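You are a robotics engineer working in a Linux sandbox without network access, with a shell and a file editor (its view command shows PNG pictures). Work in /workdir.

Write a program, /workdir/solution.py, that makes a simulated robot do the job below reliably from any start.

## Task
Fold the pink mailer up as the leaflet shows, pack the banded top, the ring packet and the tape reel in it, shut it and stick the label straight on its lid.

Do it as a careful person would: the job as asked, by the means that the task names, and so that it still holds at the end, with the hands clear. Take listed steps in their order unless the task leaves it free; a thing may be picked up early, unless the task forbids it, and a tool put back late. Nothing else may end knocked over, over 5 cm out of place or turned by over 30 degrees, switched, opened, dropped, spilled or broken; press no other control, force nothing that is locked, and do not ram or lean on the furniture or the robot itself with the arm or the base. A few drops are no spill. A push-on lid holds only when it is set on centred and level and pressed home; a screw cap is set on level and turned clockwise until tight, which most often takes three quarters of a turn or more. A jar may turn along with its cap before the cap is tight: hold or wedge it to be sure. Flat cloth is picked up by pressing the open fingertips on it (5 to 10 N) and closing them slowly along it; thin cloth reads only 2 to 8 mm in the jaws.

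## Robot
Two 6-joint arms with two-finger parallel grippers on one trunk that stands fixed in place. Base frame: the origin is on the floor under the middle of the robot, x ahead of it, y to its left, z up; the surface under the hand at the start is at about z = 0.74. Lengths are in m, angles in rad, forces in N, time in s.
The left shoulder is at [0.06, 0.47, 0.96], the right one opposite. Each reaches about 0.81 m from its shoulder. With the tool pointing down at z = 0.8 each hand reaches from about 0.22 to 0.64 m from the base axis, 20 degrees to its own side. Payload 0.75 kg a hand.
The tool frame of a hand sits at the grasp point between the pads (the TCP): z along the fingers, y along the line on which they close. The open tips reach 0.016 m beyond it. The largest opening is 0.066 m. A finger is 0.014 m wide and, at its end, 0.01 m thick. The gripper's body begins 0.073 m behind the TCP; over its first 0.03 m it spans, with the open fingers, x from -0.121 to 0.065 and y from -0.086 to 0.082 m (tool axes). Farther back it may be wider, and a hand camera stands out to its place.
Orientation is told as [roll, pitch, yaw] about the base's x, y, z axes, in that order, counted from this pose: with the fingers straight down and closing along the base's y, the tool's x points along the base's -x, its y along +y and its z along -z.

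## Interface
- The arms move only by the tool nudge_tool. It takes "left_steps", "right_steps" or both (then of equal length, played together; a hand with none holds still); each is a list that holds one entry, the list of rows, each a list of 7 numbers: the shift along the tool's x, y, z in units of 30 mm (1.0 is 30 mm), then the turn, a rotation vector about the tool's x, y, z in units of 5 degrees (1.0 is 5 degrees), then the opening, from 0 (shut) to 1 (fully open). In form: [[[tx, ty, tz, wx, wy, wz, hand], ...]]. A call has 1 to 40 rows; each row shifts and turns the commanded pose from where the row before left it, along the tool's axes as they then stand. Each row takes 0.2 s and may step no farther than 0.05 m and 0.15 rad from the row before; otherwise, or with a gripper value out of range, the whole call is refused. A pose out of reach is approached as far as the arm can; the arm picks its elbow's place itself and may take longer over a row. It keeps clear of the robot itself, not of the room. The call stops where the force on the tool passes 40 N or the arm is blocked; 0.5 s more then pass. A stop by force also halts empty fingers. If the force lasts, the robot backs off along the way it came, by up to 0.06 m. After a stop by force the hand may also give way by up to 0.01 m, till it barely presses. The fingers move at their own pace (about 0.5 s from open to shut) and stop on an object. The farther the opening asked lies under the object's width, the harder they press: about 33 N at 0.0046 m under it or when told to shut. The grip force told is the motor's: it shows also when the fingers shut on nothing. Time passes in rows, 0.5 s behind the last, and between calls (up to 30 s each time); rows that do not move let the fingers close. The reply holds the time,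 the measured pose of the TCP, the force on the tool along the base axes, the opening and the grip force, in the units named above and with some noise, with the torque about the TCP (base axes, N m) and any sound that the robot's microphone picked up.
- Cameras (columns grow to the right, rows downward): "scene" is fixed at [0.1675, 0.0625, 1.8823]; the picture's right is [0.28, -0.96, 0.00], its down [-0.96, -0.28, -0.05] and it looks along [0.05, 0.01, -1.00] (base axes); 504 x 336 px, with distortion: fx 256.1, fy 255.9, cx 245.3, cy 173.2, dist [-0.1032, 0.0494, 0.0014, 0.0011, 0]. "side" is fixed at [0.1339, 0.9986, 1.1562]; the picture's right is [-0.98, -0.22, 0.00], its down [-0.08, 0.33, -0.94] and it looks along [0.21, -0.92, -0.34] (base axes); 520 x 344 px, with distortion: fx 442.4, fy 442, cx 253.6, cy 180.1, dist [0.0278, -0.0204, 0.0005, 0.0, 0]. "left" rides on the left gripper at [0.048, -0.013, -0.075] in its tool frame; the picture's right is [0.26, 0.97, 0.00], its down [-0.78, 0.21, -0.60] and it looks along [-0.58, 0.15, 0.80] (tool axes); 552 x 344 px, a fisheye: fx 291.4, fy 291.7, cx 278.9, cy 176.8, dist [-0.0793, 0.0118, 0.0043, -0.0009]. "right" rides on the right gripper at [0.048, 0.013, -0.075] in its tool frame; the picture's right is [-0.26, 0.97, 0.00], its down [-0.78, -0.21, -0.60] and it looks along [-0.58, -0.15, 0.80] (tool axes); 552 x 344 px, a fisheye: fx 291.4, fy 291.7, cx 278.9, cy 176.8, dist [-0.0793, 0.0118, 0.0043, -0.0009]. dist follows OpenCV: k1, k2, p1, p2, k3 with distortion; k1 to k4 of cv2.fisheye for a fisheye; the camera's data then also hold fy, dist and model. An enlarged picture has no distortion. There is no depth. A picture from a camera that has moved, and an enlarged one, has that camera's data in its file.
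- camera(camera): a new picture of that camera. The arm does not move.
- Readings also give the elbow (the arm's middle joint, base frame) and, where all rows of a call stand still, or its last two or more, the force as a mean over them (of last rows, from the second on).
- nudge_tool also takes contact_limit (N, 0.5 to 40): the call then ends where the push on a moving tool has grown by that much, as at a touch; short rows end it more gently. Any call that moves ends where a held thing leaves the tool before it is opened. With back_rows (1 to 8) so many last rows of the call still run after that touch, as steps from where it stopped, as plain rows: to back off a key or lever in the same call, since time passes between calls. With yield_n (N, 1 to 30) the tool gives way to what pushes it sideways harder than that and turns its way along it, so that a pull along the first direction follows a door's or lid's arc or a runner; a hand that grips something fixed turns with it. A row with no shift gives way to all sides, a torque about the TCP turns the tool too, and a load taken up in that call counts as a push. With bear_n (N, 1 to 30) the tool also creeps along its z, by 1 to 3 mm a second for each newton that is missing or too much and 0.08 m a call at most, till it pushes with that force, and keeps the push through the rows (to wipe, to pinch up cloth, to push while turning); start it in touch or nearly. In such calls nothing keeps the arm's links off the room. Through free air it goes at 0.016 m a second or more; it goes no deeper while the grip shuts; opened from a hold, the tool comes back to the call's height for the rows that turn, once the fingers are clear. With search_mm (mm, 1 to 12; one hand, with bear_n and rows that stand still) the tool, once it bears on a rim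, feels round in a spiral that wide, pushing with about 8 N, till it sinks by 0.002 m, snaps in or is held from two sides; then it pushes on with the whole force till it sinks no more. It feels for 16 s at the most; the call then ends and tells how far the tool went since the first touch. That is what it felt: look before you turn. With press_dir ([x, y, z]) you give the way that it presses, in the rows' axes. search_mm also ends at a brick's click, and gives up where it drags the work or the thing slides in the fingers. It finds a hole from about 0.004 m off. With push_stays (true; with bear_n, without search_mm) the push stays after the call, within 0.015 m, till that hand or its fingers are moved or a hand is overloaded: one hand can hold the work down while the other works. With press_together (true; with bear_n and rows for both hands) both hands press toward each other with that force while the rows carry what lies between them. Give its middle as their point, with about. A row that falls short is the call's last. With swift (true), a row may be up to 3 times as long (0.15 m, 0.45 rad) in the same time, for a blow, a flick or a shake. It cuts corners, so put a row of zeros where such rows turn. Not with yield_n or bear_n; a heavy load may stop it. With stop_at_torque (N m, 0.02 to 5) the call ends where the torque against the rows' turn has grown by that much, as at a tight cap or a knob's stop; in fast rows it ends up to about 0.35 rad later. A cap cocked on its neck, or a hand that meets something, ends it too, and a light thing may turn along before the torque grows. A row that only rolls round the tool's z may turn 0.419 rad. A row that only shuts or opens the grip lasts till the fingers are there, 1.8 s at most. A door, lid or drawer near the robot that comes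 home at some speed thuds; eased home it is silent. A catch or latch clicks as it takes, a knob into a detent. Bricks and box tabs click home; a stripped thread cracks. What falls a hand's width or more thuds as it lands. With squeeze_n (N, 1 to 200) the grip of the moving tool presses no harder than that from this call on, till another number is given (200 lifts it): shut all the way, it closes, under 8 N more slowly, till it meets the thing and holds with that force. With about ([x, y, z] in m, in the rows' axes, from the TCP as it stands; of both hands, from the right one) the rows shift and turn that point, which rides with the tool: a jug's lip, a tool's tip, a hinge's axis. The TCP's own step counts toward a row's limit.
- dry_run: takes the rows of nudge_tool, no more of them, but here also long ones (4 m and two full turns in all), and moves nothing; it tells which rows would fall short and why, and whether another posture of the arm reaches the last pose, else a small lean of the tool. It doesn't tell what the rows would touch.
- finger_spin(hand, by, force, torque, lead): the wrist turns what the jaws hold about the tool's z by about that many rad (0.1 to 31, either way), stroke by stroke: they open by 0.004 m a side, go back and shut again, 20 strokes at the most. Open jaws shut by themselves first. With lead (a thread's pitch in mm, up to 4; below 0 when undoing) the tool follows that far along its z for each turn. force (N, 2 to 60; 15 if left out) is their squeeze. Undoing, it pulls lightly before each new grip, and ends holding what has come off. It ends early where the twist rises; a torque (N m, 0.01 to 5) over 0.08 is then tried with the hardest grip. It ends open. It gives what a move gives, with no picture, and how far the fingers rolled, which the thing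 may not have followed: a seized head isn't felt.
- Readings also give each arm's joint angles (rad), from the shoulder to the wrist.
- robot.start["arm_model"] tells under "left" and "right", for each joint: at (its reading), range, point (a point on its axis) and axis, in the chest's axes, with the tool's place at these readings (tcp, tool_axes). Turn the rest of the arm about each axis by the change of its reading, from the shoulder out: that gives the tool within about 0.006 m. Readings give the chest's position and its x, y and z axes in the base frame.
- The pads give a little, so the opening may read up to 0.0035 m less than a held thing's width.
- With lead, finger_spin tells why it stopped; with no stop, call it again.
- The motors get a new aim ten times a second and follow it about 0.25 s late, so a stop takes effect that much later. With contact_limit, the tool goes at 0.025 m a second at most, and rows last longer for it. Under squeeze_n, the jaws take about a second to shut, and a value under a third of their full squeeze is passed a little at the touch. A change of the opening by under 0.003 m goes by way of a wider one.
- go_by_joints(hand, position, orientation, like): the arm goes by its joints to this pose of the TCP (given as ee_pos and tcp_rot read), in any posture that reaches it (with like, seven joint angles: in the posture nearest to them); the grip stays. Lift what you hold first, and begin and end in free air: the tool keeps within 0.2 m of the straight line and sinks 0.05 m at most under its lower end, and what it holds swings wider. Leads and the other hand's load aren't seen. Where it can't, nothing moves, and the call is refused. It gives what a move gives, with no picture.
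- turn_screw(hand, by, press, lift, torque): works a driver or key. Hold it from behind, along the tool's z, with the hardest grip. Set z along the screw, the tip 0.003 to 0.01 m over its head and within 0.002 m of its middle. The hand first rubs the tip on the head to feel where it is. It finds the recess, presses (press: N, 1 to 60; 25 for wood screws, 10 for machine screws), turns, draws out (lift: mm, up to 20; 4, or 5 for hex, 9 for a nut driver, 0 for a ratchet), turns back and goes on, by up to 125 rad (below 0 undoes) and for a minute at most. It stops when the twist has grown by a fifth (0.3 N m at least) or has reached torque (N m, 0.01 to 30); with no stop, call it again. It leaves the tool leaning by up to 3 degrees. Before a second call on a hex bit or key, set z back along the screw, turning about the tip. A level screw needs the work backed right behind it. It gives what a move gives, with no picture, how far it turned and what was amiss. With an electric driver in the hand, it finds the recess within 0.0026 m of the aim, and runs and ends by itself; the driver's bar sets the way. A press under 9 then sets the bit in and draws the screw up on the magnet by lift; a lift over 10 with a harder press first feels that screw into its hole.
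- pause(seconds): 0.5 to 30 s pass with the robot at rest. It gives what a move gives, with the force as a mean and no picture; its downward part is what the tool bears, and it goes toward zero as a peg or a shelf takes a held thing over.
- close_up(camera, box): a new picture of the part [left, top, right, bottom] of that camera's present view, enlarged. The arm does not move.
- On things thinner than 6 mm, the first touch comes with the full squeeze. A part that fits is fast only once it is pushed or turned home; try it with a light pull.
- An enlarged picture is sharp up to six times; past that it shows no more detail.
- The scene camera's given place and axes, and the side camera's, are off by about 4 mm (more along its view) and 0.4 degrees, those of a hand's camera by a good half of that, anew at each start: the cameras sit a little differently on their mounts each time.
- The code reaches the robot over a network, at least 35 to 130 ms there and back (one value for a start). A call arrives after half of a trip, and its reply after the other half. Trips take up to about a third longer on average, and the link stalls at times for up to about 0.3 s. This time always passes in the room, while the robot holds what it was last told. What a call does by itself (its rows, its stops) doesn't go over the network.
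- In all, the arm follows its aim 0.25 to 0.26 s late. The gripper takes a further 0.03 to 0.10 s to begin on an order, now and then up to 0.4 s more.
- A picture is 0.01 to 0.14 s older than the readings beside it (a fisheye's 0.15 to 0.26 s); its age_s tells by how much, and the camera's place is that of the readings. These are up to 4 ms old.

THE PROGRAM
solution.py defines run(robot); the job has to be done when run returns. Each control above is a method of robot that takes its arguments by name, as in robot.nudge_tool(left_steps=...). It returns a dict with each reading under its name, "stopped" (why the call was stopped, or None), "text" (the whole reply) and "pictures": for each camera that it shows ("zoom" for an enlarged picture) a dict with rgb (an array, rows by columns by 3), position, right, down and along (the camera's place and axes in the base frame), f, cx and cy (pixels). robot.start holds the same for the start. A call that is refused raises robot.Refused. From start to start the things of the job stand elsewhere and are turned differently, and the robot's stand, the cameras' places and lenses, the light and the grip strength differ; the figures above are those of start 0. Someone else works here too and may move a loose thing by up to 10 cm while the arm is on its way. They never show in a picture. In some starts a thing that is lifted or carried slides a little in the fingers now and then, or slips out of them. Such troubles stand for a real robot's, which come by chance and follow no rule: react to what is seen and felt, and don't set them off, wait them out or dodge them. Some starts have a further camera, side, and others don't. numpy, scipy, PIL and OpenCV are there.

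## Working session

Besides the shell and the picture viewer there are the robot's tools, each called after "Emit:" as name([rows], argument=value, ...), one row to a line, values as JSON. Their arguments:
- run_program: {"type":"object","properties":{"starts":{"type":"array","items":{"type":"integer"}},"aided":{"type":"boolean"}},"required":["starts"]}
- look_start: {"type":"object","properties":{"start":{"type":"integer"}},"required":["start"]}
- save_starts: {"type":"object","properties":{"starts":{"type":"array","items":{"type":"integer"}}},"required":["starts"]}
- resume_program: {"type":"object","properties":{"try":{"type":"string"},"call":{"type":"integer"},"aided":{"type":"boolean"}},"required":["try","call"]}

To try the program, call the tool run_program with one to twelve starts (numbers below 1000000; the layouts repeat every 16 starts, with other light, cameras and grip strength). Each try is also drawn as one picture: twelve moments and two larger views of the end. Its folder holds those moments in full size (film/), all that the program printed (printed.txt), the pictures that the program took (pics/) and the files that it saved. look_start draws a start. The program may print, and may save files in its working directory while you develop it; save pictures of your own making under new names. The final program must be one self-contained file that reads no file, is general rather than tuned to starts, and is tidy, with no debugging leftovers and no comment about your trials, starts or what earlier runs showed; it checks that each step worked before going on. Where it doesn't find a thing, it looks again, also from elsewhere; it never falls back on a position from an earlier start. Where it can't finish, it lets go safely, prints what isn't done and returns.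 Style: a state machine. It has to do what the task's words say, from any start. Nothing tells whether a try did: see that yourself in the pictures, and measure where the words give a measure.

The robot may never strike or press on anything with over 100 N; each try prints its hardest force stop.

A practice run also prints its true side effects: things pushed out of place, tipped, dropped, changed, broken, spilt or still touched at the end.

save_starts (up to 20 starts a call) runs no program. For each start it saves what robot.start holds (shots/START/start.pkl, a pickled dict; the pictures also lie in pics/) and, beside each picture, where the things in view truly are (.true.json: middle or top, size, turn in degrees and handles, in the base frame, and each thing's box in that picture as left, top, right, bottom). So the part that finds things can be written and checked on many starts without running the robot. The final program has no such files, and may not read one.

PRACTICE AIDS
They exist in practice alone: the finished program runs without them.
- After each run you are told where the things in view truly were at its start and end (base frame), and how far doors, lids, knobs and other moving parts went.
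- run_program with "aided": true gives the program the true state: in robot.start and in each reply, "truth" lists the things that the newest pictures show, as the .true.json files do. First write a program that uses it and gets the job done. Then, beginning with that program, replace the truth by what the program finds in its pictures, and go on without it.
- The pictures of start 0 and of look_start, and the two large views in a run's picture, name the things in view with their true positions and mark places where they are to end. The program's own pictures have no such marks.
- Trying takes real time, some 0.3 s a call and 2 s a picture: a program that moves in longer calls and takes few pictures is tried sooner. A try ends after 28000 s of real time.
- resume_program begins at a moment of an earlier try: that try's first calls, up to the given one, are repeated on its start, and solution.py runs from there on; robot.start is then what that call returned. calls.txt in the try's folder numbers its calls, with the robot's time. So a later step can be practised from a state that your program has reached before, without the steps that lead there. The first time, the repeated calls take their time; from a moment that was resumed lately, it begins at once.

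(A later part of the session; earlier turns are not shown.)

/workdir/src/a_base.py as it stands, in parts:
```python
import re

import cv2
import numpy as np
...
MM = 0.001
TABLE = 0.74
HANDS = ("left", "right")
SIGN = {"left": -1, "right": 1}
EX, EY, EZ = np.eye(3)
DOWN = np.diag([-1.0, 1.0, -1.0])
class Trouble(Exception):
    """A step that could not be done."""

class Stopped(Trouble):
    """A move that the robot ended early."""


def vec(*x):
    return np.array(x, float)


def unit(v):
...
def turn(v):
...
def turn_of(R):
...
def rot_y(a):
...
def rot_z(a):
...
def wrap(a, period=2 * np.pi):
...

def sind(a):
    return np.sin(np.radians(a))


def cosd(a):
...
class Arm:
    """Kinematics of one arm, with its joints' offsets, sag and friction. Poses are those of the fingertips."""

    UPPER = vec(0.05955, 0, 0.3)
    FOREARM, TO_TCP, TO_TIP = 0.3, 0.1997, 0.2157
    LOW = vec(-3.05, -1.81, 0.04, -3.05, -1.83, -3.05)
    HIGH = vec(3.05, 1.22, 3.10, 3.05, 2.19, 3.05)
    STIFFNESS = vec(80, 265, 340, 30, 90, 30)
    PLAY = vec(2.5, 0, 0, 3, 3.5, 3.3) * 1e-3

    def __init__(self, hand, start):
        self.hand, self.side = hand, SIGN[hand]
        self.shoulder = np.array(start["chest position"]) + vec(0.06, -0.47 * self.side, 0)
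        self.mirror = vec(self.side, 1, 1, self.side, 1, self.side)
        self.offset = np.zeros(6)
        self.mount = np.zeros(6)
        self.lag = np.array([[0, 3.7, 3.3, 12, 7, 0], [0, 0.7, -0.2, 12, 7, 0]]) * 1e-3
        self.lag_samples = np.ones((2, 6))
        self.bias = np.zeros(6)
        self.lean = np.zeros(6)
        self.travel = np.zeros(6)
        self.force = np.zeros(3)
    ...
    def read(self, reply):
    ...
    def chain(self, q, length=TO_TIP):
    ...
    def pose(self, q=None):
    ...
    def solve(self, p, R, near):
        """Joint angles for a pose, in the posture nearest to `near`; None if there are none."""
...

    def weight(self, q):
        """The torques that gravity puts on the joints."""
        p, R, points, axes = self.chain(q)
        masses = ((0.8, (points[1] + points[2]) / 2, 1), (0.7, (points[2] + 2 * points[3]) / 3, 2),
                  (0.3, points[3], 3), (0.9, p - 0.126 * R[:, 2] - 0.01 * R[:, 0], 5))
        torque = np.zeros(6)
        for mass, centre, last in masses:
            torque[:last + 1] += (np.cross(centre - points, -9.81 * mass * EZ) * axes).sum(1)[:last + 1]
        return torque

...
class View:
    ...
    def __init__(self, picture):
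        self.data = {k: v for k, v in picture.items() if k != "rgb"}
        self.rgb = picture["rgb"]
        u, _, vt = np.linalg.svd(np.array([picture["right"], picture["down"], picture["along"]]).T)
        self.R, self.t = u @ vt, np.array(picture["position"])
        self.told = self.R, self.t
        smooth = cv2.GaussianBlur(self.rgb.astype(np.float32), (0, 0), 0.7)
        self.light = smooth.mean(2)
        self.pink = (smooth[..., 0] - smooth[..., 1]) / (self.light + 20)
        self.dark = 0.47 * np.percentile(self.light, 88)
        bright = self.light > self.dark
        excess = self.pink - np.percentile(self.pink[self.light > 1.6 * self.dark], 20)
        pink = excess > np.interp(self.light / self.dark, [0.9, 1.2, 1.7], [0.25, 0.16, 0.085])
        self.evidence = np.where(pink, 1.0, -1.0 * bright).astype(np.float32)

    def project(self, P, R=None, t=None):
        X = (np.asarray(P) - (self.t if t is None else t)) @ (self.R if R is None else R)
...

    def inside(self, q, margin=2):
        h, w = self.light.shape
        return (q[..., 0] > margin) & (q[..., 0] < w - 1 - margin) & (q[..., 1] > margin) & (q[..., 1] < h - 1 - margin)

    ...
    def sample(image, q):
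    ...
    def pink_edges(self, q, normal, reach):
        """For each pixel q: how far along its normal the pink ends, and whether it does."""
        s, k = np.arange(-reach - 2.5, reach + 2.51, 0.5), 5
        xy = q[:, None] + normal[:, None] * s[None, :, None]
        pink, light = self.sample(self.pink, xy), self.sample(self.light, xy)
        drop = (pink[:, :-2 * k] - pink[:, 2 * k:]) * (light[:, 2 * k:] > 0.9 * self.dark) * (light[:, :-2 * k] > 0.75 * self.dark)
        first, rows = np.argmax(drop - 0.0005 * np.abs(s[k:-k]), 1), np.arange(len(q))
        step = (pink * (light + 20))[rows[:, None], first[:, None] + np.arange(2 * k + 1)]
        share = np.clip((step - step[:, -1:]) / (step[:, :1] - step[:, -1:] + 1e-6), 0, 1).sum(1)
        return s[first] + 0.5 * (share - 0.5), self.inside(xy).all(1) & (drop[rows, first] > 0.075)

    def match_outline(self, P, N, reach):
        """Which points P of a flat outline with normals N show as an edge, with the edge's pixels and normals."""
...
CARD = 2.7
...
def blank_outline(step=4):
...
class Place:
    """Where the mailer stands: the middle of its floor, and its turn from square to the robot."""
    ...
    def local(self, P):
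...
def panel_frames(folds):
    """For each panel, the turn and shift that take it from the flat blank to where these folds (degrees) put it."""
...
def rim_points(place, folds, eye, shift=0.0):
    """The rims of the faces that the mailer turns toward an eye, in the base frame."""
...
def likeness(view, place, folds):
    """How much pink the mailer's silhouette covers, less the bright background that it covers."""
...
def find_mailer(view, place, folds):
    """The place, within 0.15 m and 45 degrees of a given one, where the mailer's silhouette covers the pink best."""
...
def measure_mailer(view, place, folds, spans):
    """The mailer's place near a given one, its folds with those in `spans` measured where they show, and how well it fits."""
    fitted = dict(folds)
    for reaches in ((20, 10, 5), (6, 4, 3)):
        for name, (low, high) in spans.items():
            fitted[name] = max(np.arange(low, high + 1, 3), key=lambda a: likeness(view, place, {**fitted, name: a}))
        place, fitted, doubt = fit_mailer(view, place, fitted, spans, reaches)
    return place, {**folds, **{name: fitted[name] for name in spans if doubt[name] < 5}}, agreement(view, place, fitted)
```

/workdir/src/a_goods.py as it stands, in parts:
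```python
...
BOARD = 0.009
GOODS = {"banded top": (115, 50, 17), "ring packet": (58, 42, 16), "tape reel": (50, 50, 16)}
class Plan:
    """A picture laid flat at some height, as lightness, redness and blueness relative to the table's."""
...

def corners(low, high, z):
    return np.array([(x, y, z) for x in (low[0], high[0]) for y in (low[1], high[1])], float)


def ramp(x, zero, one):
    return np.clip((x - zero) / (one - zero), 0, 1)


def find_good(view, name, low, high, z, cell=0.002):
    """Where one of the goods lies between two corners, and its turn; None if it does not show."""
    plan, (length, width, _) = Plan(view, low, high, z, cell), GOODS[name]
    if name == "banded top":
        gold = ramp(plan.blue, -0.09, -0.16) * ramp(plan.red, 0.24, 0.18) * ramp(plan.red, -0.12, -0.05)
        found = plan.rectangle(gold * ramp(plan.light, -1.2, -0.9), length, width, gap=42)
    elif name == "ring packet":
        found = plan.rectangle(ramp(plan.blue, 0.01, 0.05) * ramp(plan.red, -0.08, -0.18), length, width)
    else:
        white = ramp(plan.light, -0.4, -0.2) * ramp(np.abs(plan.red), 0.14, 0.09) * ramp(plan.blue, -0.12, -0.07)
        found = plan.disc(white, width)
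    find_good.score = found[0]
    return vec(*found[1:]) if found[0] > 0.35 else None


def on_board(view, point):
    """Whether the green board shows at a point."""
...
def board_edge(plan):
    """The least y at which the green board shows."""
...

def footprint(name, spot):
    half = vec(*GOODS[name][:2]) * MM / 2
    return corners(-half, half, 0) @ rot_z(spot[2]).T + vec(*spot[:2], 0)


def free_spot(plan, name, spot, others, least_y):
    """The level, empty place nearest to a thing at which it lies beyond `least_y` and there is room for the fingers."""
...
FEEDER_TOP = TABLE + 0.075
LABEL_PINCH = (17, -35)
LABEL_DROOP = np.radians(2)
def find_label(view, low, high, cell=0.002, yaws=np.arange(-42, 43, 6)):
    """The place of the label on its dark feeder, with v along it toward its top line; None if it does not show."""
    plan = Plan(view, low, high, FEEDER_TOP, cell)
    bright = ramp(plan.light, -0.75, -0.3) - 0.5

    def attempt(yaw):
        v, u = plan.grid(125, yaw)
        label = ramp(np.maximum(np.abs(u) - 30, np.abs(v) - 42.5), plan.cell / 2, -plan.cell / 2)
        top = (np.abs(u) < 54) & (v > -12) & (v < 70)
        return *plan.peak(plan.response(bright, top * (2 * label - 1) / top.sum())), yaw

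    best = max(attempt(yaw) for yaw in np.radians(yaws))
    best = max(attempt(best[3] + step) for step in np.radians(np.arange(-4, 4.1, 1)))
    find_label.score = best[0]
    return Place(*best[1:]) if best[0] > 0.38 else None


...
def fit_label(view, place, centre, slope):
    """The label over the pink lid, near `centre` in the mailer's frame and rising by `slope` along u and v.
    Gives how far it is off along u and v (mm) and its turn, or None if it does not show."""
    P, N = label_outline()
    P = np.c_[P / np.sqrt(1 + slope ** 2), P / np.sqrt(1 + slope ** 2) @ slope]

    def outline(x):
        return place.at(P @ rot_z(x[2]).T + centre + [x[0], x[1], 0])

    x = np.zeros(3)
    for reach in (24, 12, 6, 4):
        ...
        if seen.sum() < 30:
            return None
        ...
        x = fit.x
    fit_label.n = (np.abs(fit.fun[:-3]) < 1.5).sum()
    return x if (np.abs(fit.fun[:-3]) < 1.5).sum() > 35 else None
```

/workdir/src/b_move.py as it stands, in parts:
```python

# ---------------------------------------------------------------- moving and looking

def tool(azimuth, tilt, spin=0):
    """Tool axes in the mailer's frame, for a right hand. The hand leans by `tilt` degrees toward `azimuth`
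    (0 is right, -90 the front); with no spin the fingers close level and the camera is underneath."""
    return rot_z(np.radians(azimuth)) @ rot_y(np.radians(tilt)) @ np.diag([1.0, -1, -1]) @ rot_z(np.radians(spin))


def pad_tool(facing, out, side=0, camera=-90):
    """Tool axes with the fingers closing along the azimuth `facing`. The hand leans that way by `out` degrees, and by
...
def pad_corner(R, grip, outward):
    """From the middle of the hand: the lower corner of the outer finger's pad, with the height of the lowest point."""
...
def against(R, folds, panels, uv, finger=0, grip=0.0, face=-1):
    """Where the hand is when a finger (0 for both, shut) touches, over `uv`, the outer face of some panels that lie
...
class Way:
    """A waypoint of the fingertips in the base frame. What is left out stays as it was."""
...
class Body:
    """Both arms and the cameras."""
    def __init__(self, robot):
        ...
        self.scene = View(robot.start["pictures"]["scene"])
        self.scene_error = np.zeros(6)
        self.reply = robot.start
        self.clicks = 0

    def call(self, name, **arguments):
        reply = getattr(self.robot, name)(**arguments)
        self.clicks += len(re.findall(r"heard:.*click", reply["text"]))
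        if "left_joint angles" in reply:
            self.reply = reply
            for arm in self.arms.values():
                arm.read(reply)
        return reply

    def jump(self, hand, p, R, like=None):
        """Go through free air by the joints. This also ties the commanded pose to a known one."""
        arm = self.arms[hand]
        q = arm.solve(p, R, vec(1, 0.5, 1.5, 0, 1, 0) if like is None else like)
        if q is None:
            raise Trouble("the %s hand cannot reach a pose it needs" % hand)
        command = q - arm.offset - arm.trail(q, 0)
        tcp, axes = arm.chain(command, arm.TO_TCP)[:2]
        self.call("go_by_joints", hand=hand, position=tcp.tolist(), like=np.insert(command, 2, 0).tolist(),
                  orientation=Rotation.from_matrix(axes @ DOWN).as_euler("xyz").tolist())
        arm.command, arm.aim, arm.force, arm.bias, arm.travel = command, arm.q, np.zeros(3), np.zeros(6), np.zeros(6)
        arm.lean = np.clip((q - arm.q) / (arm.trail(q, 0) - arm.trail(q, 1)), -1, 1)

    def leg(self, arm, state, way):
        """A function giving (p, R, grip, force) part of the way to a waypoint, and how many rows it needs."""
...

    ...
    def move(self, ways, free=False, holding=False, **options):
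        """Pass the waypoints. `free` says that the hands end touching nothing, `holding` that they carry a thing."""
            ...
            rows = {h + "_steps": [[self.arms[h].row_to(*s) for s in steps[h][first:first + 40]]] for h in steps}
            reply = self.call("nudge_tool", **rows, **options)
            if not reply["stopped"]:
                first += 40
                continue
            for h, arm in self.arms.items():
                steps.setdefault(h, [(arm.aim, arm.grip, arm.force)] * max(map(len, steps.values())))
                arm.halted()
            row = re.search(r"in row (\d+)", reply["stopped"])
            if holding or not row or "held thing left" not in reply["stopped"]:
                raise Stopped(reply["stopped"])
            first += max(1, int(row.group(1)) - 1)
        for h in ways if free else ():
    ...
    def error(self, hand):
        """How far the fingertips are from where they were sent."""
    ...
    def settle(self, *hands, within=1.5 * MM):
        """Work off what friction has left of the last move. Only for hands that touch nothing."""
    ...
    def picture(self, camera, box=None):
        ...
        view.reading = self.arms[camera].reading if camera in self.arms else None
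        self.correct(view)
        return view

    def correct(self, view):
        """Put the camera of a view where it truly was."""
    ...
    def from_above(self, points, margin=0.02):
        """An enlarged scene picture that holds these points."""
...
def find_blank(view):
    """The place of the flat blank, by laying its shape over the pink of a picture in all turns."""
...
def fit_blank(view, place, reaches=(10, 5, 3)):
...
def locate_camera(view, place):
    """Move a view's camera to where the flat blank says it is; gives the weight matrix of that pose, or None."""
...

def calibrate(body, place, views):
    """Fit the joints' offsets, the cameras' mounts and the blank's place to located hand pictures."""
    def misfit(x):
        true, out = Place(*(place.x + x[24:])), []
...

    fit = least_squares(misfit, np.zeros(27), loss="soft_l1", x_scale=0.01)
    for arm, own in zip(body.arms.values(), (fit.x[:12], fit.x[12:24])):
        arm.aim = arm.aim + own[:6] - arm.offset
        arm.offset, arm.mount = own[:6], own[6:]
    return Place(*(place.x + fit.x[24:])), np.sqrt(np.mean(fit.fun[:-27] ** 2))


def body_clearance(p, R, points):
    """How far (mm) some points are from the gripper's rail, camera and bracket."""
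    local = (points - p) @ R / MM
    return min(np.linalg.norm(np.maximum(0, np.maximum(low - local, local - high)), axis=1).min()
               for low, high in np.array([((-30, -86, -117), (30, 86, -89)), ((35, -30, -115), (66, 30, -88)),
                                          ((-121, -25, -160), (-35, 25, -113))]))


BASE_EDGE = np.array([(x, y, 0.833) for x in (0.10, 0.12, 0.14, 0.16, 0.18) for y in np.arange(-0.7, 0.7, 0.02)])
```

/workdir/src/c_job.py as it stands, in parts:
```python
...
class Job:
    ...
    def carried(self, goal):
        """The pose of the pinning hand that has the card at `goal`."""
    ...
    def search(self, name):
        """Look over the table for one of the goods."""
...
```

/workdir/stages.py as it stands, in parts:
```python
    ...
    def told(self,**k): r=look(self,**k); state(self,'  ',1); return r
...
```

View /workdir/v/a.png

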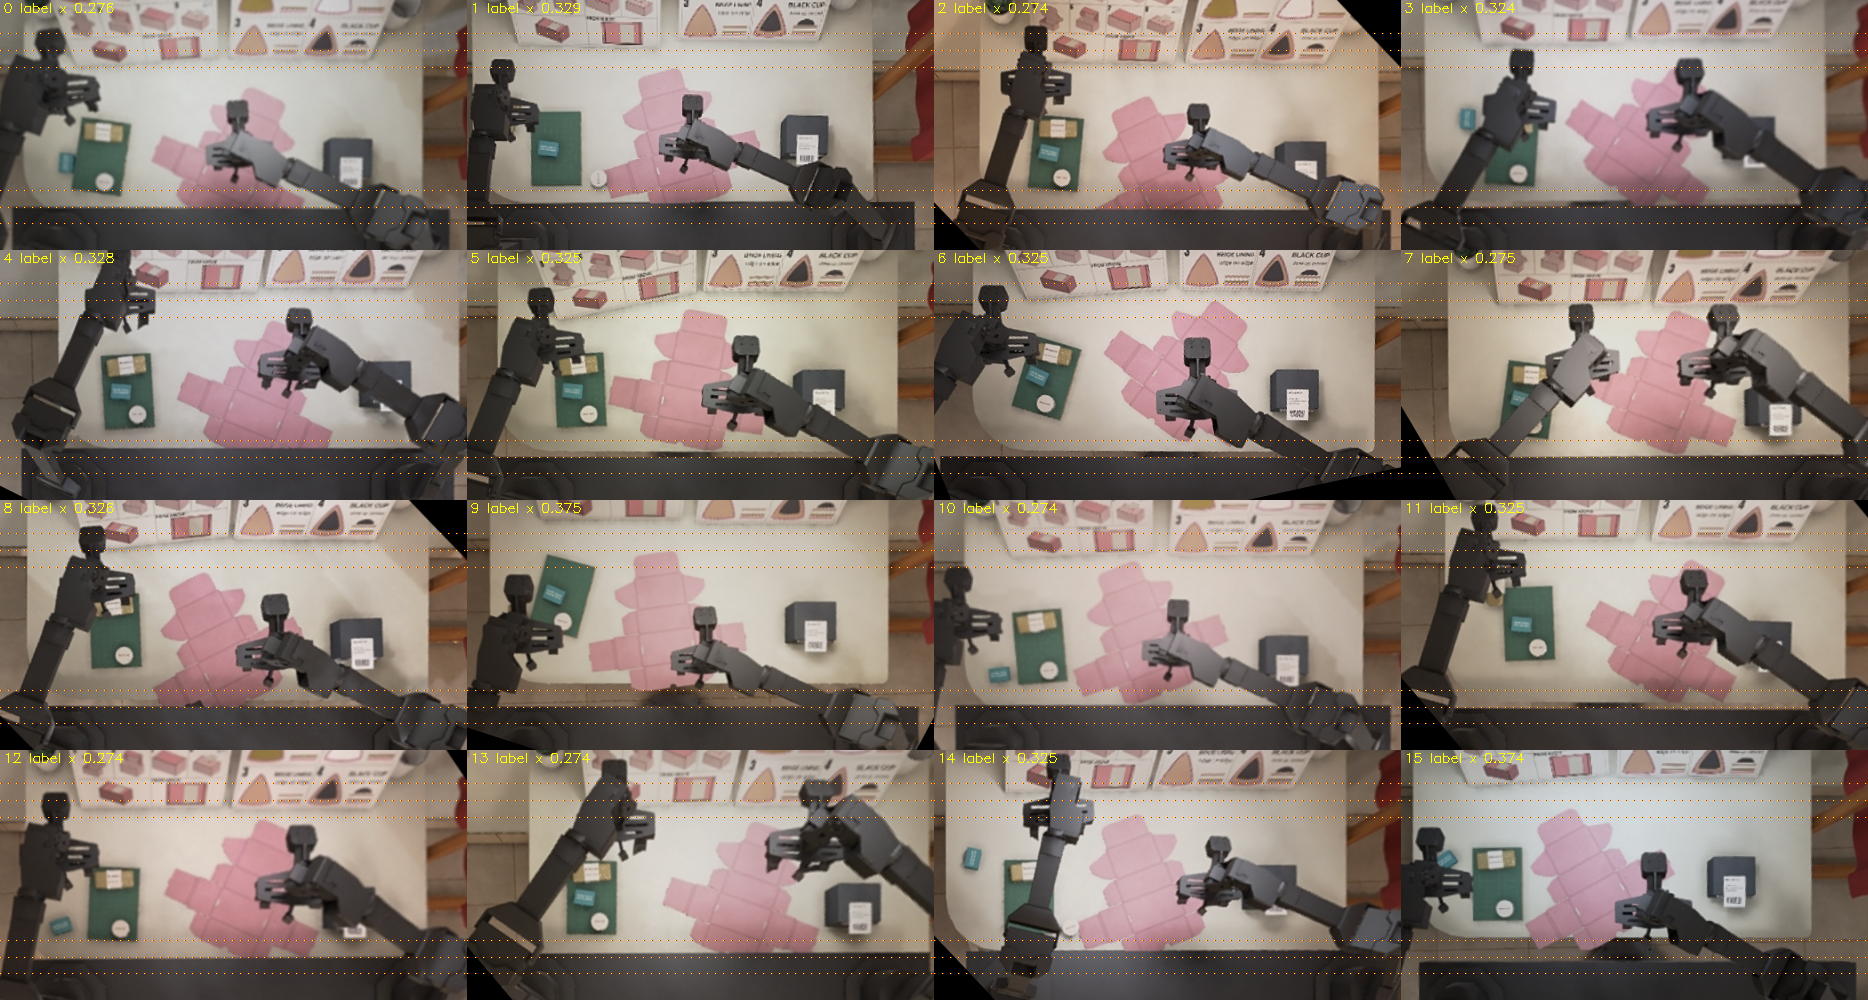

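```bash
cd /workdir; mkdir -p old090; cp -r src stages.py dev.py old090/; python - <<'EOF'
import re
def sub(path, pairs):
    s=open(path).read()
    for a,b in pairs:
        assert s.count(a)==1,(path,a,s.count(a))
        s=s.replace(a,b)
    open(path,'w').write(s)

sub('src/a_base.py',[
('import re\n\nimport cv2','"""Fold a roll-end mailer, pack three goods in it, shut it and label it."""\nimport re\nfrom collections import Counter\nfrom contextlib import suppress\n\nimport cv2'),
('''def vec(*x):''','''def require(condition, complaint):
    if not condition:
        raise Trouble(complaint)


def other(hand):
    return "left" if hand == "right" else "right"


def vec(*x):'''),
('''def sind(a):''','''def ramp(x, zero, one):
    return np.clip((x - zero) / (one - zero), 0, 1)


def corners(low, high, z):
    return np.array([(x, y, z) for x in (low[0], high[0]) for y in (low[1], high[1])], float)


def cuboid(low, high):
    return np.r_[corners(low, high, low[2]), corners(low, high, high[2])]


def sind(a):'''),
('''    PLAY = vec(2.5, 0, 0, 3, 3.5, 3.3) * 1e-3
''','''    PLAY = vec(2.5, 0, 0, 3, 3.5, 3.3) * 1e-3
    # The gripper's rail, camera and bracket, then its fingers and the wrist, as boxes in the tool's axes (mm).
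    PARTS = np.array([((-30, -86, -117), (30, 86, -89)), ((35, -30, -115), (66, 30, -88)),
                      ((-121, -25, -160), (-35, 25, -113)), ((-20, -55, -90), (20, 55, -10)),
                      ((-45, -45, -260), (45, 45, -113))])
'''),
('''    def weight(self, q):''','''    def hulls(self):
        """Sets of points, each of which encloses a part of the arm."""
        p, R, joints, _ = self.chain(self.q)
        thick = cuboid([-0.04] * 3, [0.04] * 3)
        return [p + cuboid(*part) * MM @ R.T for part in self.PARTS] + [np.r_[joints[2] + thick, joints[3] + thick]]

    def weight(self, q):'''),
('''    def inside(self, q, margin=2):''','''    def hide(self, hulls):
        """Disregard what is not pink within the outlines of these sets of points."""
        mask = np.zeros(self.light.shape, np.uint8)
        for points in hulls:
            cv2.fillConvexPoly(mask, cv2.convexHull(np.clip(self.project(points), -9000, 9000).astype(np.int32)), 1)
        hidden = (mask > 0) & (self.evidence < 1)
        self.evidence[hidden], self.blocked = 0, hidden.astype(np.float32)

    def inside(self, q, margin=2):'''),
('''        self.evidence = np.where(pink, 1.0, -1.0 * bright).astype(np.float32)
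''','''        self.evidence = np.where(pink, 1.0, -1.0 * bright).astype(np.float32)
        self.blocked = np.zeros_like(self.evidence)
'''),
('''        drop = (pink[:, :-2 * k] - pink[:, 2 * k:]) * (light[:, 2 * k:] > 0.9 * self.dark) * (light[:, :-2 * k] > 0.75 * self.dark)
''','''        beyond = (light > 0.9 * self.dark) & (self.sample(self.blocked, xy) < 0.5)
        drop = (pink[:, :-2 * k] - pink[:, 2 * k:]) * beyond[:, 2 * k:] * (light[:, :-2 * k] > 0.75 * self.dark)
'''),
('''    fitted = dict(folds)
    for reaches in ((20, 10, 5), (6, 4, 3)):
        for name, (low, high) in spans.items():
            fitted[name] = max(np.arange(low, high + 1, 3), key=lambda a: likeness(view, place, {**fitted, name: a}))
''','''    fitted = dict(folds)
    trust = 350 * (view.data["f"] * MM / np.linalg.norm(view.t - place.origin)) ** 2
    for reaches in ((20, 10, 5), (6, 4, 3)):
        for name, (low, high) in spans.items():
            believed = np.clip(fitted.get(name, 0), low, high)
            fitted[name] = max([believed, *np.arange(low, high + 1, 3)],
                               key=lambda a: likeness(view, place, {**fitted, name: a}) + trust * (a == believed))
'''),
])

sub('src/a_goods.py',[
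('''def corners(low, high, z):
    return np.array([(x, y, z) for x in (low[0], high[0]) for y in (low[1], high[1])], float)


def ramp(x, zero, one):
    return np.clip((x - zero) / (one - zero), 0, 1)


''',''),
('    find_good.score = found[0]\n',''),
('    find_label.score = best[0]\n',''),
('    fit_label.n = (np.abs(fit.fun[:-3]) < 1.5).sum()\n',''),
('''def footprint(name, spot):''','''def table_edge(view):
    """The least x at which the bare table shows."""
    plan = Plan(view, (0.12, -0.5), (0.4, 0.35), TABLE, 0.003)
    bare = (np.abs(plan.red) < 0.1) & (np.abs(plan.blue) < 0.1) & (plan.light > -0.35) & plan.seen
    return plan.xs[np.argmax(bare.mean(1) > 0.08)]


def footprint(name, spot):'''),
])

sub('src/b_move.py',[
('''        self.reply = robot.start
        self.clicks = 0

    def call(self, name, **arguments):
        reply = getattr(self.robot, name)(**arguments)
        self.clicks += len(re.findall(r"heard:.*click", reply["text"]))
        if "left_joint angles" in reply:
            self.reply = reply
            for arm in self.arms.values():
                arm.read(reply)
        return reply
''','''        self.clicks = 0

    def call(self, name, **arguments):
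        try:
            reply = getattr(self.robot, name)(**arguments)
        except self.robot.Refused as refusal:
            raise Refusal(str(refusal))
        self.clicks += len(re.findall(r"heard:.*click", reply["text"]))
        if "left_joint angles" in reply:
            for arm in self.arms.values():
                arm.read(reply)
        return reply

    def halted(self):
        for arm in self.arms.values():
            arm.halted()
'''),
('''        q = arm.solve(p, R, vec(1, 0.5, 1.5, 0, 1, 0) if like is None else like)
        if q is None:
            raise Trouble("the %s hand cannot reach a pose it needs" % hand)
''','''        q = arm.solve(p, R, like)
        require(q is not None, "the %s hand cannot reach a pose it needs" % hand)
'''),
('def jump(self, hand, p, R, like=None):','def by_joints(self, hand, p, R, like):'),
('''        self.call("go_by_joints", hand=hand, position=tcp.tolist(), like=np.insert(command, 2, 0).tolist(),
                  orientation=Rotation.from_matrix(axes @ DOWN).as_euler("xyz").tolist())
''','''        reply = self.call("go_by_joints", hand=hand, position=tcp.tolist(), like=np.insert(command, 2, 0).tolist(),
                          orientation=Rotation.from_matrix(axes @ DOWN).as_euler("xyz").tolist())
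        if reply["stopped"]:
            self.halted()
            raise Trouble(reply["stopped"])
'''),
('''    def leg(self, arm, state, way):''','''    def jump(self, hand, p, R, like=PLAIN):
        """Go through free air; where there is no direct way, by way of a pose above the goal."""
        try:
            self.by_joints(hand, p, R, like)
        except Refusal:
            with suppress(Refusal):
                self.by_joints(hand, vec(0.33, -0.36 * SIGN[hand], 1.05), DOWN, PLAIN)
            with suppress(Trouble):
                self.by_joints(hand, vec(p[0], p[1], max(p[2], 1.0)), R, like)
            self.by_joints(hand, p, R, like)

    def leg(self, arm, state, way):'''),
('''            reply = self.call("nudge_tool", **rows, **options)
            if not reply["stopped"]:
                first += 40
                continue
            for h, arm in self.arms.items():
                steps.setdefault(h, [(arm.aim, arm.grip, arm.force)] * max(map(len, steps.values())))
                arm.halted()
            row = re.search(r"in row (\\d+)", reply["stopped"])
            if holding or not row or "held thing left" not in reply["stopped"]:
                raise Stopped(reply["stopped"])
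''','''            try:
                stopped = self.call("nudge_tool", **rows, **options)["stopped"]
            except Refusal as refusal:
                stopped = str(refusal)
            if not stopped:
                first += 40
                continue
            for h, arm in self.arms.items():
                steps.setdefault(h, [(arm.aim, arm.grip, arm.force)] * max(map(len, steps.values())))
            self.halted()
            row = re.search(r"in row (\\d+)", stopped)
            require(row and "held thing left" in stopped and not holding, stopped)
'''),
('''        self.correct(view)
        return view
''','''        self.correct(view)
        view.hide([hull for hand, arm in self.arms.items() if hand != camera for hull in arm.hulls()])
        return view
'''),
('''# ---------------------------------------------------------------- moving and looking
''','''# ---------------------------------------------------------------- moving and looking

# Postures, as joint angles to stay near.
PLAIN = vec(1, 0.5, 1.5, 0, 1, 0)
CAMERA_AHEAD = vec(1, 0.5, 1.5, 0, 1, -2.5)
SIDE_ON = vec(0.5, 0.8, 1.6, -1.6, -0.9, 1.5)

'''),
('''def calibrate(body, place, views):
    """Fit the joints' offsets, the cameras' mounts and the blank's place to located hand pictures."""
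''','''def calibrate_arms(body, place, views):
    """Fit the joints' offsets, the cameras' mounts and the blank's place to located hand pictures."""
'''),
('''    fit = least_squares(misfit, np.zeros(27), loss="soft_l1", x_scale=0.01)
    for arm, own''','''    while True:
        require(all(sum(view.camera == hand for view, _ in views) > 2 for hand in HANDS), "the hands' cameras did not see the blank")
        fit = least_squares(misfit, np.zeros(27), loss="soft_l1", x_scale=0.01)
        errors = np.sqrt(np.mean(fit.fun[:-27].reshape(-1, 6) ** 2, 1))
        if errors.max() < 2.5:
            break
        views.pop(errors.argmax())
    for arm, own'''),
('''    return Place(*(place.x + fit.x[24:])), np.sqrt(np.mean(fit.fun[:-27] ** 2))
''','''    return Place(*(place.x + fit.x[24:]))


def calibrate_scene(body, place, view):
    """Fit the scene camera's pose to a picture of the blank at a known place."""
    P, N = blank_outline()
    P, N = place.at(P), N @ place.R.T
    for reach in (14, 6, 3):
        seen, edge, normal = view.match_outline(P, N, reach)

        def misfit(x):
            q = view.project(P[seen], turn(x[:3]) @ view.told[0], view.told[1] + x[3:])
            return np.r_[((q - edge) * normal).sum(1), x / 0.005]

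        body.scene_error = least_squares(misfit, body.scene_error, loss="soft_l1", f_scale=0.5, x_scale=0.01).x
        body.correct(view)
    body.correct(body.scene)
'''),
('''               for low, high in np.array([((-30, -86, -117), (30, 86, -89)), ((35, -30, -115), (66, 30, -88)),
                                          ((-121, -25, -160), (-35, 25, -113))]))
''','''               for low, high in Arm.PARTS[:3])
'''),
('''        self.scene_error = np.zeros(6)
''','''        self.scene.camera, self.scene_error = "scene", np.zeros(6)
'''),
])
sub('src/a_base.py',[('''class Stopped(Trouble):
    """A move that the robot ended early."""
''','''class Refusal(Trouble):
    """A call that the robot refused."""
''')])
EOF
rm src/c_job.py
cat > src/c_work.py <<'EOF'


# ---------------------------------------------------------------- the hands' work

# Where a hand presses the mailer down: fingertips, tool axes, opening, and how far aside it comes in.
HOLDS = {"floor": (vec(0, -15, 6), tool(0, 33), 0, 0), "floor front": (vec(0, -28, 6), tool(0, 33), 0, 0),
         "front": (vec(20, -75, 6), tool(0, 22, -90), 0, 0), "flap": (vec(142, 0, 6), tool(0, 33), 1, 0),
         "side": (vec(75, -14, 80), tool(0, 36), 0.72, 25)}
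FLAP_END, FLAP_GRIP = (232.8, -22), (215, -22)
CARRY_HEIGHT = TABLE + 0.145


class Anchor:
    """A hand that presses the mailer down, with its pose and the mailer's place at one moment."""

    def __init__(self, arm, spot, place):
        self.arm, self.hand, self.spot, self.place = arm, arm.hand, spot, place
        self.p, self.R = arm.pose()

    def place_now(self):
        """The card has gone where the hand has."""
        p, R = self.arm.pose()
        yaw = turn_of(R @ self.R.T)[2]
        return Place(*(p + rot_z(yaw) @ (self.place.origin - self.p))[:2], self.place.x[2] + yaw)

    def pose_for(self, goal):
        return goal.at(self.place.local(self.p)), goal.R @ self.place.R.T @ self.R


class Work:
    """The motions of the job, and what is known of the mailer. Poses in the mailer's frame are written for the right
    hand; the left hand's are their mirror images."""

    def __init__(self, robot):
        self.body = Body(robot)
        self.arms = self.body.arms
        self.place = None
        self.folds = {}
        self.loose = {}
        self.anchor = None
        self.carried = {}

    def way(self, hand, p=None, R=None, force=None, place=None, **rest):
        place = place or self.place
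        mirror = np.diag([SIGN[hand], 1.0, 1.0])
        return Way(None if p is None else place.at(mirror @ p),
                   None if R is None else place.R @ mirror @ R @ np.diag([1.0, SIGN[hand], 1.0]),
                   force=None if force is None else place.R @ mirror @ force, **rest)

    def tip(self, hand):
        return self.place.local(self.arms[hand].pose()[0]) * [SIGN[hand], 1, 1]

    def miss(self, hand):
        """How far (mm) the fingertips are from where they were sent."""
        return self.body.error(hand) @ self.place.R / MM * [SIGN[hand], 1, 1]

    def point(self, panel, uv, folds):
        """Where a point of a panel is with these folds."""
        R, t = panel_frames(folds)[panel]
        return R @ vec(*uv, CARD / 2) + t

    def go(self, hand, *ways, free=False, **options):
        self.body.move({hand: [self.way(hand, **w) for w in ways]}, free, **options)

    def fly(self, hand, p, R, like=PLAIN):
        way = self.way(hand, p, R)
        self.body.jump(hand, way.p, way.R, like)

    def park(self, hand):
        p = vec(0.30, -0.42 * SIGN[hand], 1.03)
        if np.linalg.norm(self.arms[hand].pose()[0] - p) > 0.01:
            self.body.jump(hand, p, DOWN)

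    # -- letting go

    def put_back(self, hand):
        if hand in self.carried:
            p, R, width = self.carried.pop(hand)
            if self.arms[hand].width > width:
                here = self.arms[hand].pose()[0]
                self.body.move({hand: [Way(vec(*here[:2], max(here[2], CARRY_HEIGHT))), Way(vec(*p[:2], CARRY_HEIGHT), R),
                                       Way(p + 0.02 * EZ), Way(p + 0.002 * EZ, speed=0.03)]}, holding=True)

    def withdraw(self, hand):
        arm = self.arms[hand]
        p, R = arm.pose()
        if p[2] < TABLE + 0.26:
            grip = max(arm.grip, min(1, arm.width / 0.066 + 0.2))
            self.body.move({hand: [Way(p, R, grip, 0 * EZ, rows=3), Way(rows=2)]}, squeeze_n=200)
            self.body.move({hand: [Way(p - 0.09 * R[:, 2], speed=0.05)]})
            self.body.move({hand: [Way(p - 0.09 * R[:, 2] + 0.05 * EZ)]})

    def let_go(self):
        """Put back what is carried, open the fingers, draw both hands out and park them; a pressing hand goes last."""
        last, self.anchor = self.anchor and self.anchor.hand, None
        for hand in sorted(HANDS, key=lambda h: h == last):
            for step in (self.put_back, self.withdraw, self.park):
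                with suppress(Trouble):
                    step(hand)

    # -- finding and calibrating

    def limber(self):
        """Move both hands up, down, out and in through free air, to learn their joints' friction."""
        for x, y, z in ((0.36, 0.26, 0.93), (0.36, 0.26, 0.96), (0.40, 0.21, 0.96), (0.40, 0.21, 0.92), (0.36, 0.26, 0.94),
                        (0.39, 0.22, 0.92), (0.39, 0.22, 0.96), (0.35, 0.27, 0.96), (0.35, 0.27, 0.92), (0.30, 0.42, 1.03)):
            self.body.move({h: [Way(vec(x, -y * SIGN[h], z), DOWN, 1, speed=0.1)] for h in HANDS}, free=True)

    def overlook(self, hand, x, y):
        """A picture of the table round a point, taken from above with a hand's camera."""
        R = DOWN @ rot_y(np.radians(20))
        self.body.jump(hand, vec(x - 0.04, y, 1.03), R)
        return self.body.picture(hand)

    def search_blank(self):
        """The flat blank's place, and an enlarged scene picture of it."""
        rough = find_blank(self.body.picture("scene"))
        for hand in HANDS:
            if rough is None:
                rough = find_blank(self.overlook(hand, 0.36, -0.1 * SIGN[hand]))
                self.park(hand)
        require(rough, "the flat mailer was not found")
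        above = self.body.from_above(rough.at(blank_outline()[0]))
        place = fit_blank(above, rough)
        require(place, "the flat mailer was not found")
        return place, above

    def blank_views(self, hand):
        """Pictures of the blank from several sides, each with its camera located by it."""
        views, square = [], Place(*self.place.x[:2], 0)
        ways = [self.way(hand, vec(u, v, w), tool(*angles), place=square, speed=0.12) for u, v, w, *angles in (
            (80, -10, 150, -60, 20, 30), (40, 60, 110, -80, 35, 0), (90, 40, 100, 20, 30, 80),
            (110, 0, 140, -30, 10, -30), (70, -20, 90, -70, 30, -70), (30, 30, 130, -30, 35, -20))]
        self.body.jump(hand, ways[0].p, ways[0].R)
        for way in ways:
            with suppress(Trouble):
                self.body.move({hand: [way, Way(rows=2)]}, free=True)
                view = self.body.picture(hand)
                views.append((view, locate_camera(view, self.place)))
        self.park(hand)
        return [(view, weight) for view, weight in views if weight is not None]

    def look(self, spans=None, least=0.55):
        """Find the mailer from above, with its loose folds and those in `spans`, each within its span of angles."""
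        spans = {**self.loose, **(spans or {})}

        def picture(place, margin):
            poses = self.folds, {**self.folds, **{name: low for name, (low, _) in spans.items()}}
            return self.body.from_above(np.concatenate([rim_points(place, f, self.body.scene.t) for f in poses]), margin)

        found = measure_mailer(picture(self.place, 0.05), self.place, self.folds, spans)
        if found[2] < 0.75:
            rough = find_mailer(picture(self.place, 0.16), self.place, self.folds)
            found = max(found, measure_mailer(picture(rough, 0.05), rough, self.folds, spans), key=lambda f: f[2])
        require(found[2] > least, "the mailer does not look as it should")
        self.place, self.folds, _ = found
        if self.anchor:
            self.anchor = Anchor(self.anchor.arm, self.anchor.spot, self.place)

    def look_aside(self, hand, spans):
        """Measure folds from the side with a hand's camera."""
        self.fly(hand, vec(182, 0, 238), tool(0, 35))
        self.go(hand, dict(grip=1, rows=3))
        self.folds = measure_mailer(self.body.picture(hand), self.place, self.folds, spans)[1]

    # -- holding the mailer down and moving it

    def pin(self, hand, spot):
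        """Stand the fingertips on the card and press."""
        p, R, grip, aside = HOLDS[spot]
        self.fly(hand, p + [aside, 0, 90], R)
        self.go(hand, dict(p=p + [aside, 0, 25], R=R, grip=grip), dict(p=p + 10 * EZ), free=True)
        self.body.settle(hand)
        self.go(hand, dict(p=p, speed=0.02), dict(force=-14 * EZ))
        self.anchor = Anchor(self.arms[hand], spot, self.place)

    def unpin(self):
        anchor, self.anchor = self.anchor, None
        self.place = anchor.place_now()
        self.body.move({anchor.hand: [Way(*anchor.pose_for(self.place), force=0 * EZ)]})
        p, aside = self.tip(anchor.hand), HOLDS[anchor.spot][3]
        self.go(anchor.hand, dict(p=p + [aside / 2, 0, 25], speed=0.04), dict(p=p + [aside, 0, 90]), free=True)

    def hands_off(self):
        if self.anchor:
            self.park(other(self.anchor.hand))
            self.unpin()
        for hand in HANDS:
            self.park(hand)

    def hold(self, hand, spot):
        """Have one hand press the mailer down and the other one out of the way, and look."""
        if self.anchor and (self.anchor.hand, self.anchor.spot) == (hand, spot):
            self.park(other(hand))
        else:
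            self.hands_off()
            self.look()
            self.pin(hand, spot)
        expected = self.place
        self.look()
        require(np.linalg.norm(self.place.origin - expected.origin) < 0.02, "the mailer has moved under the hand")

    def drag(self, goal):
        """Bring the mailer to a place with the hand that presses it down."""
        if np.abs((goal.x - self.place.x) / [0.01, 0.015, 0.08]).max() > 1:
            pull = 3 * unit(goal.origin - self.place.origin)
            self.body.move({self.anchor.hand: [Way(force=pull - 10 * EZ), Way(*self.anchor.pose_for(goal), speed=0.05),
                                               Way(force=-14 * EZ)]})
            self.place = self.anchor.place_now()
            self.look()
            require(np.linalg.norm(self.place.origin - goal.origin) < 0.025, "the mailer did not slide along")

    def shove(self, goal):
        """Drag the flat blank toward a place, with the shut fingers of each hand on a side flap."""
        start = self.place
        end = Place(*goal.x[:2], start.x[2] + np.clip(goal.x[2] - start.x[2], -0.36, 0.36))
        lag = np.clip(end.x - start.x, [-0.009, -0.004, -0.035], [0.009, 0.004, 0.035])
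        stance = Place(np.clip(start.x[0], 0.29, 0.35), start.x[1], 0)

        def stand(height, place=start, **rest):
            ways = {h: self.way(h, vec(95, 0, height), tool(0, 15, 90), place=stance, **rest) for h in HANDS}
            return {h: Way(place.at(start.local(w.p)), place.R @ start.R.T @ w.R, 0, w.force, w.speed)
                    for h, w in ways.items()}

        def both(*steps, free=False):
            self.body.move({h: [s[h] for s in steps] for h in HANDS}, free)

        for hand, way in stand(90).items():
            if np.linalg.norm(turn_of(way.R.T @ self.arms[hand].pose()[1])) > 0.5:
                self.body.jump(hand, way.p, way.R)
        both(stand(90, speed=0.15), stand(12), free=True)
        both(stand(4, speed=0.03), stand(4, force=-6 * EZ))
        both(*[stand(4, Place(*x), speed=0.05) for x in np.linspace(start.x, end.x + lag, 4)[1:]])
        both(stand(4, end, force=0 * EZ), stand(40, end))
        self.place = end

    # -- getting hold of a side flap

    def lift_edge(self, hand, far):
        """Lay the outer finger's pad against the end of a flat side flap and bend it up by friction: a little, which
        leaves its edge just off the table, or far. Tells whether the edge came along."""
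        arm, R, grip, push = self.arms[hand], pad_tool(0, 5), 0.85, -7 * EX
        start = vec(*FLAP_END, -1) - pad_corner(R, grip, EX)

        def raised(a):
            shift = self.point("right inner", FLAP_END, {"right top": a}) - self.point("right inner", FLAP_END, {})
            return dict(p=start + shift, speed=0.06,
                        force=panel_frames({"right top": a})["right inner"][0] @ push * np.interp(a, [20, 45], [1, 0.5]))

        self.go(hand, dict(p=start + [6, 0, 10], R=R, grip=grip), free=True)
        self.body.settle(hand)
        unloaded = arm.width
        self.go(hand, dict(p=start + 6 * EX, speed=0.02), dict(p=start - 2 * EX, force=push, rows=3),
                dict(p=start + [-2, 0, 7], rows=10), raised(12 if far else 8))
        caught = self.miss(hand)[0] > -5.5 and arm.width - unloaded > 0.3 * MM
        rise = [raised(a) for a in np.linspace(18, 48, 5)] if caught and far else []
        away = rise[-1]["p"] + 26 * EX if rise else start + [12, 0, 14]
        self.go(hand, *rise, dict(p=away, force=0 * EZ), dict(p=start + [14, 0, 25]), free=True)
        return caught

    def pinch_flap(self, hand):
        """Swing up the end of a side flap and shut the fingers on it. The other hand presses the card down."""
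        def raised(a, away=0):
            R = pad_tool(0, np.interp(a, [16, 62], [12, 28]))
            edge = self.point("right inner", FLAP_END, {"right top": a})
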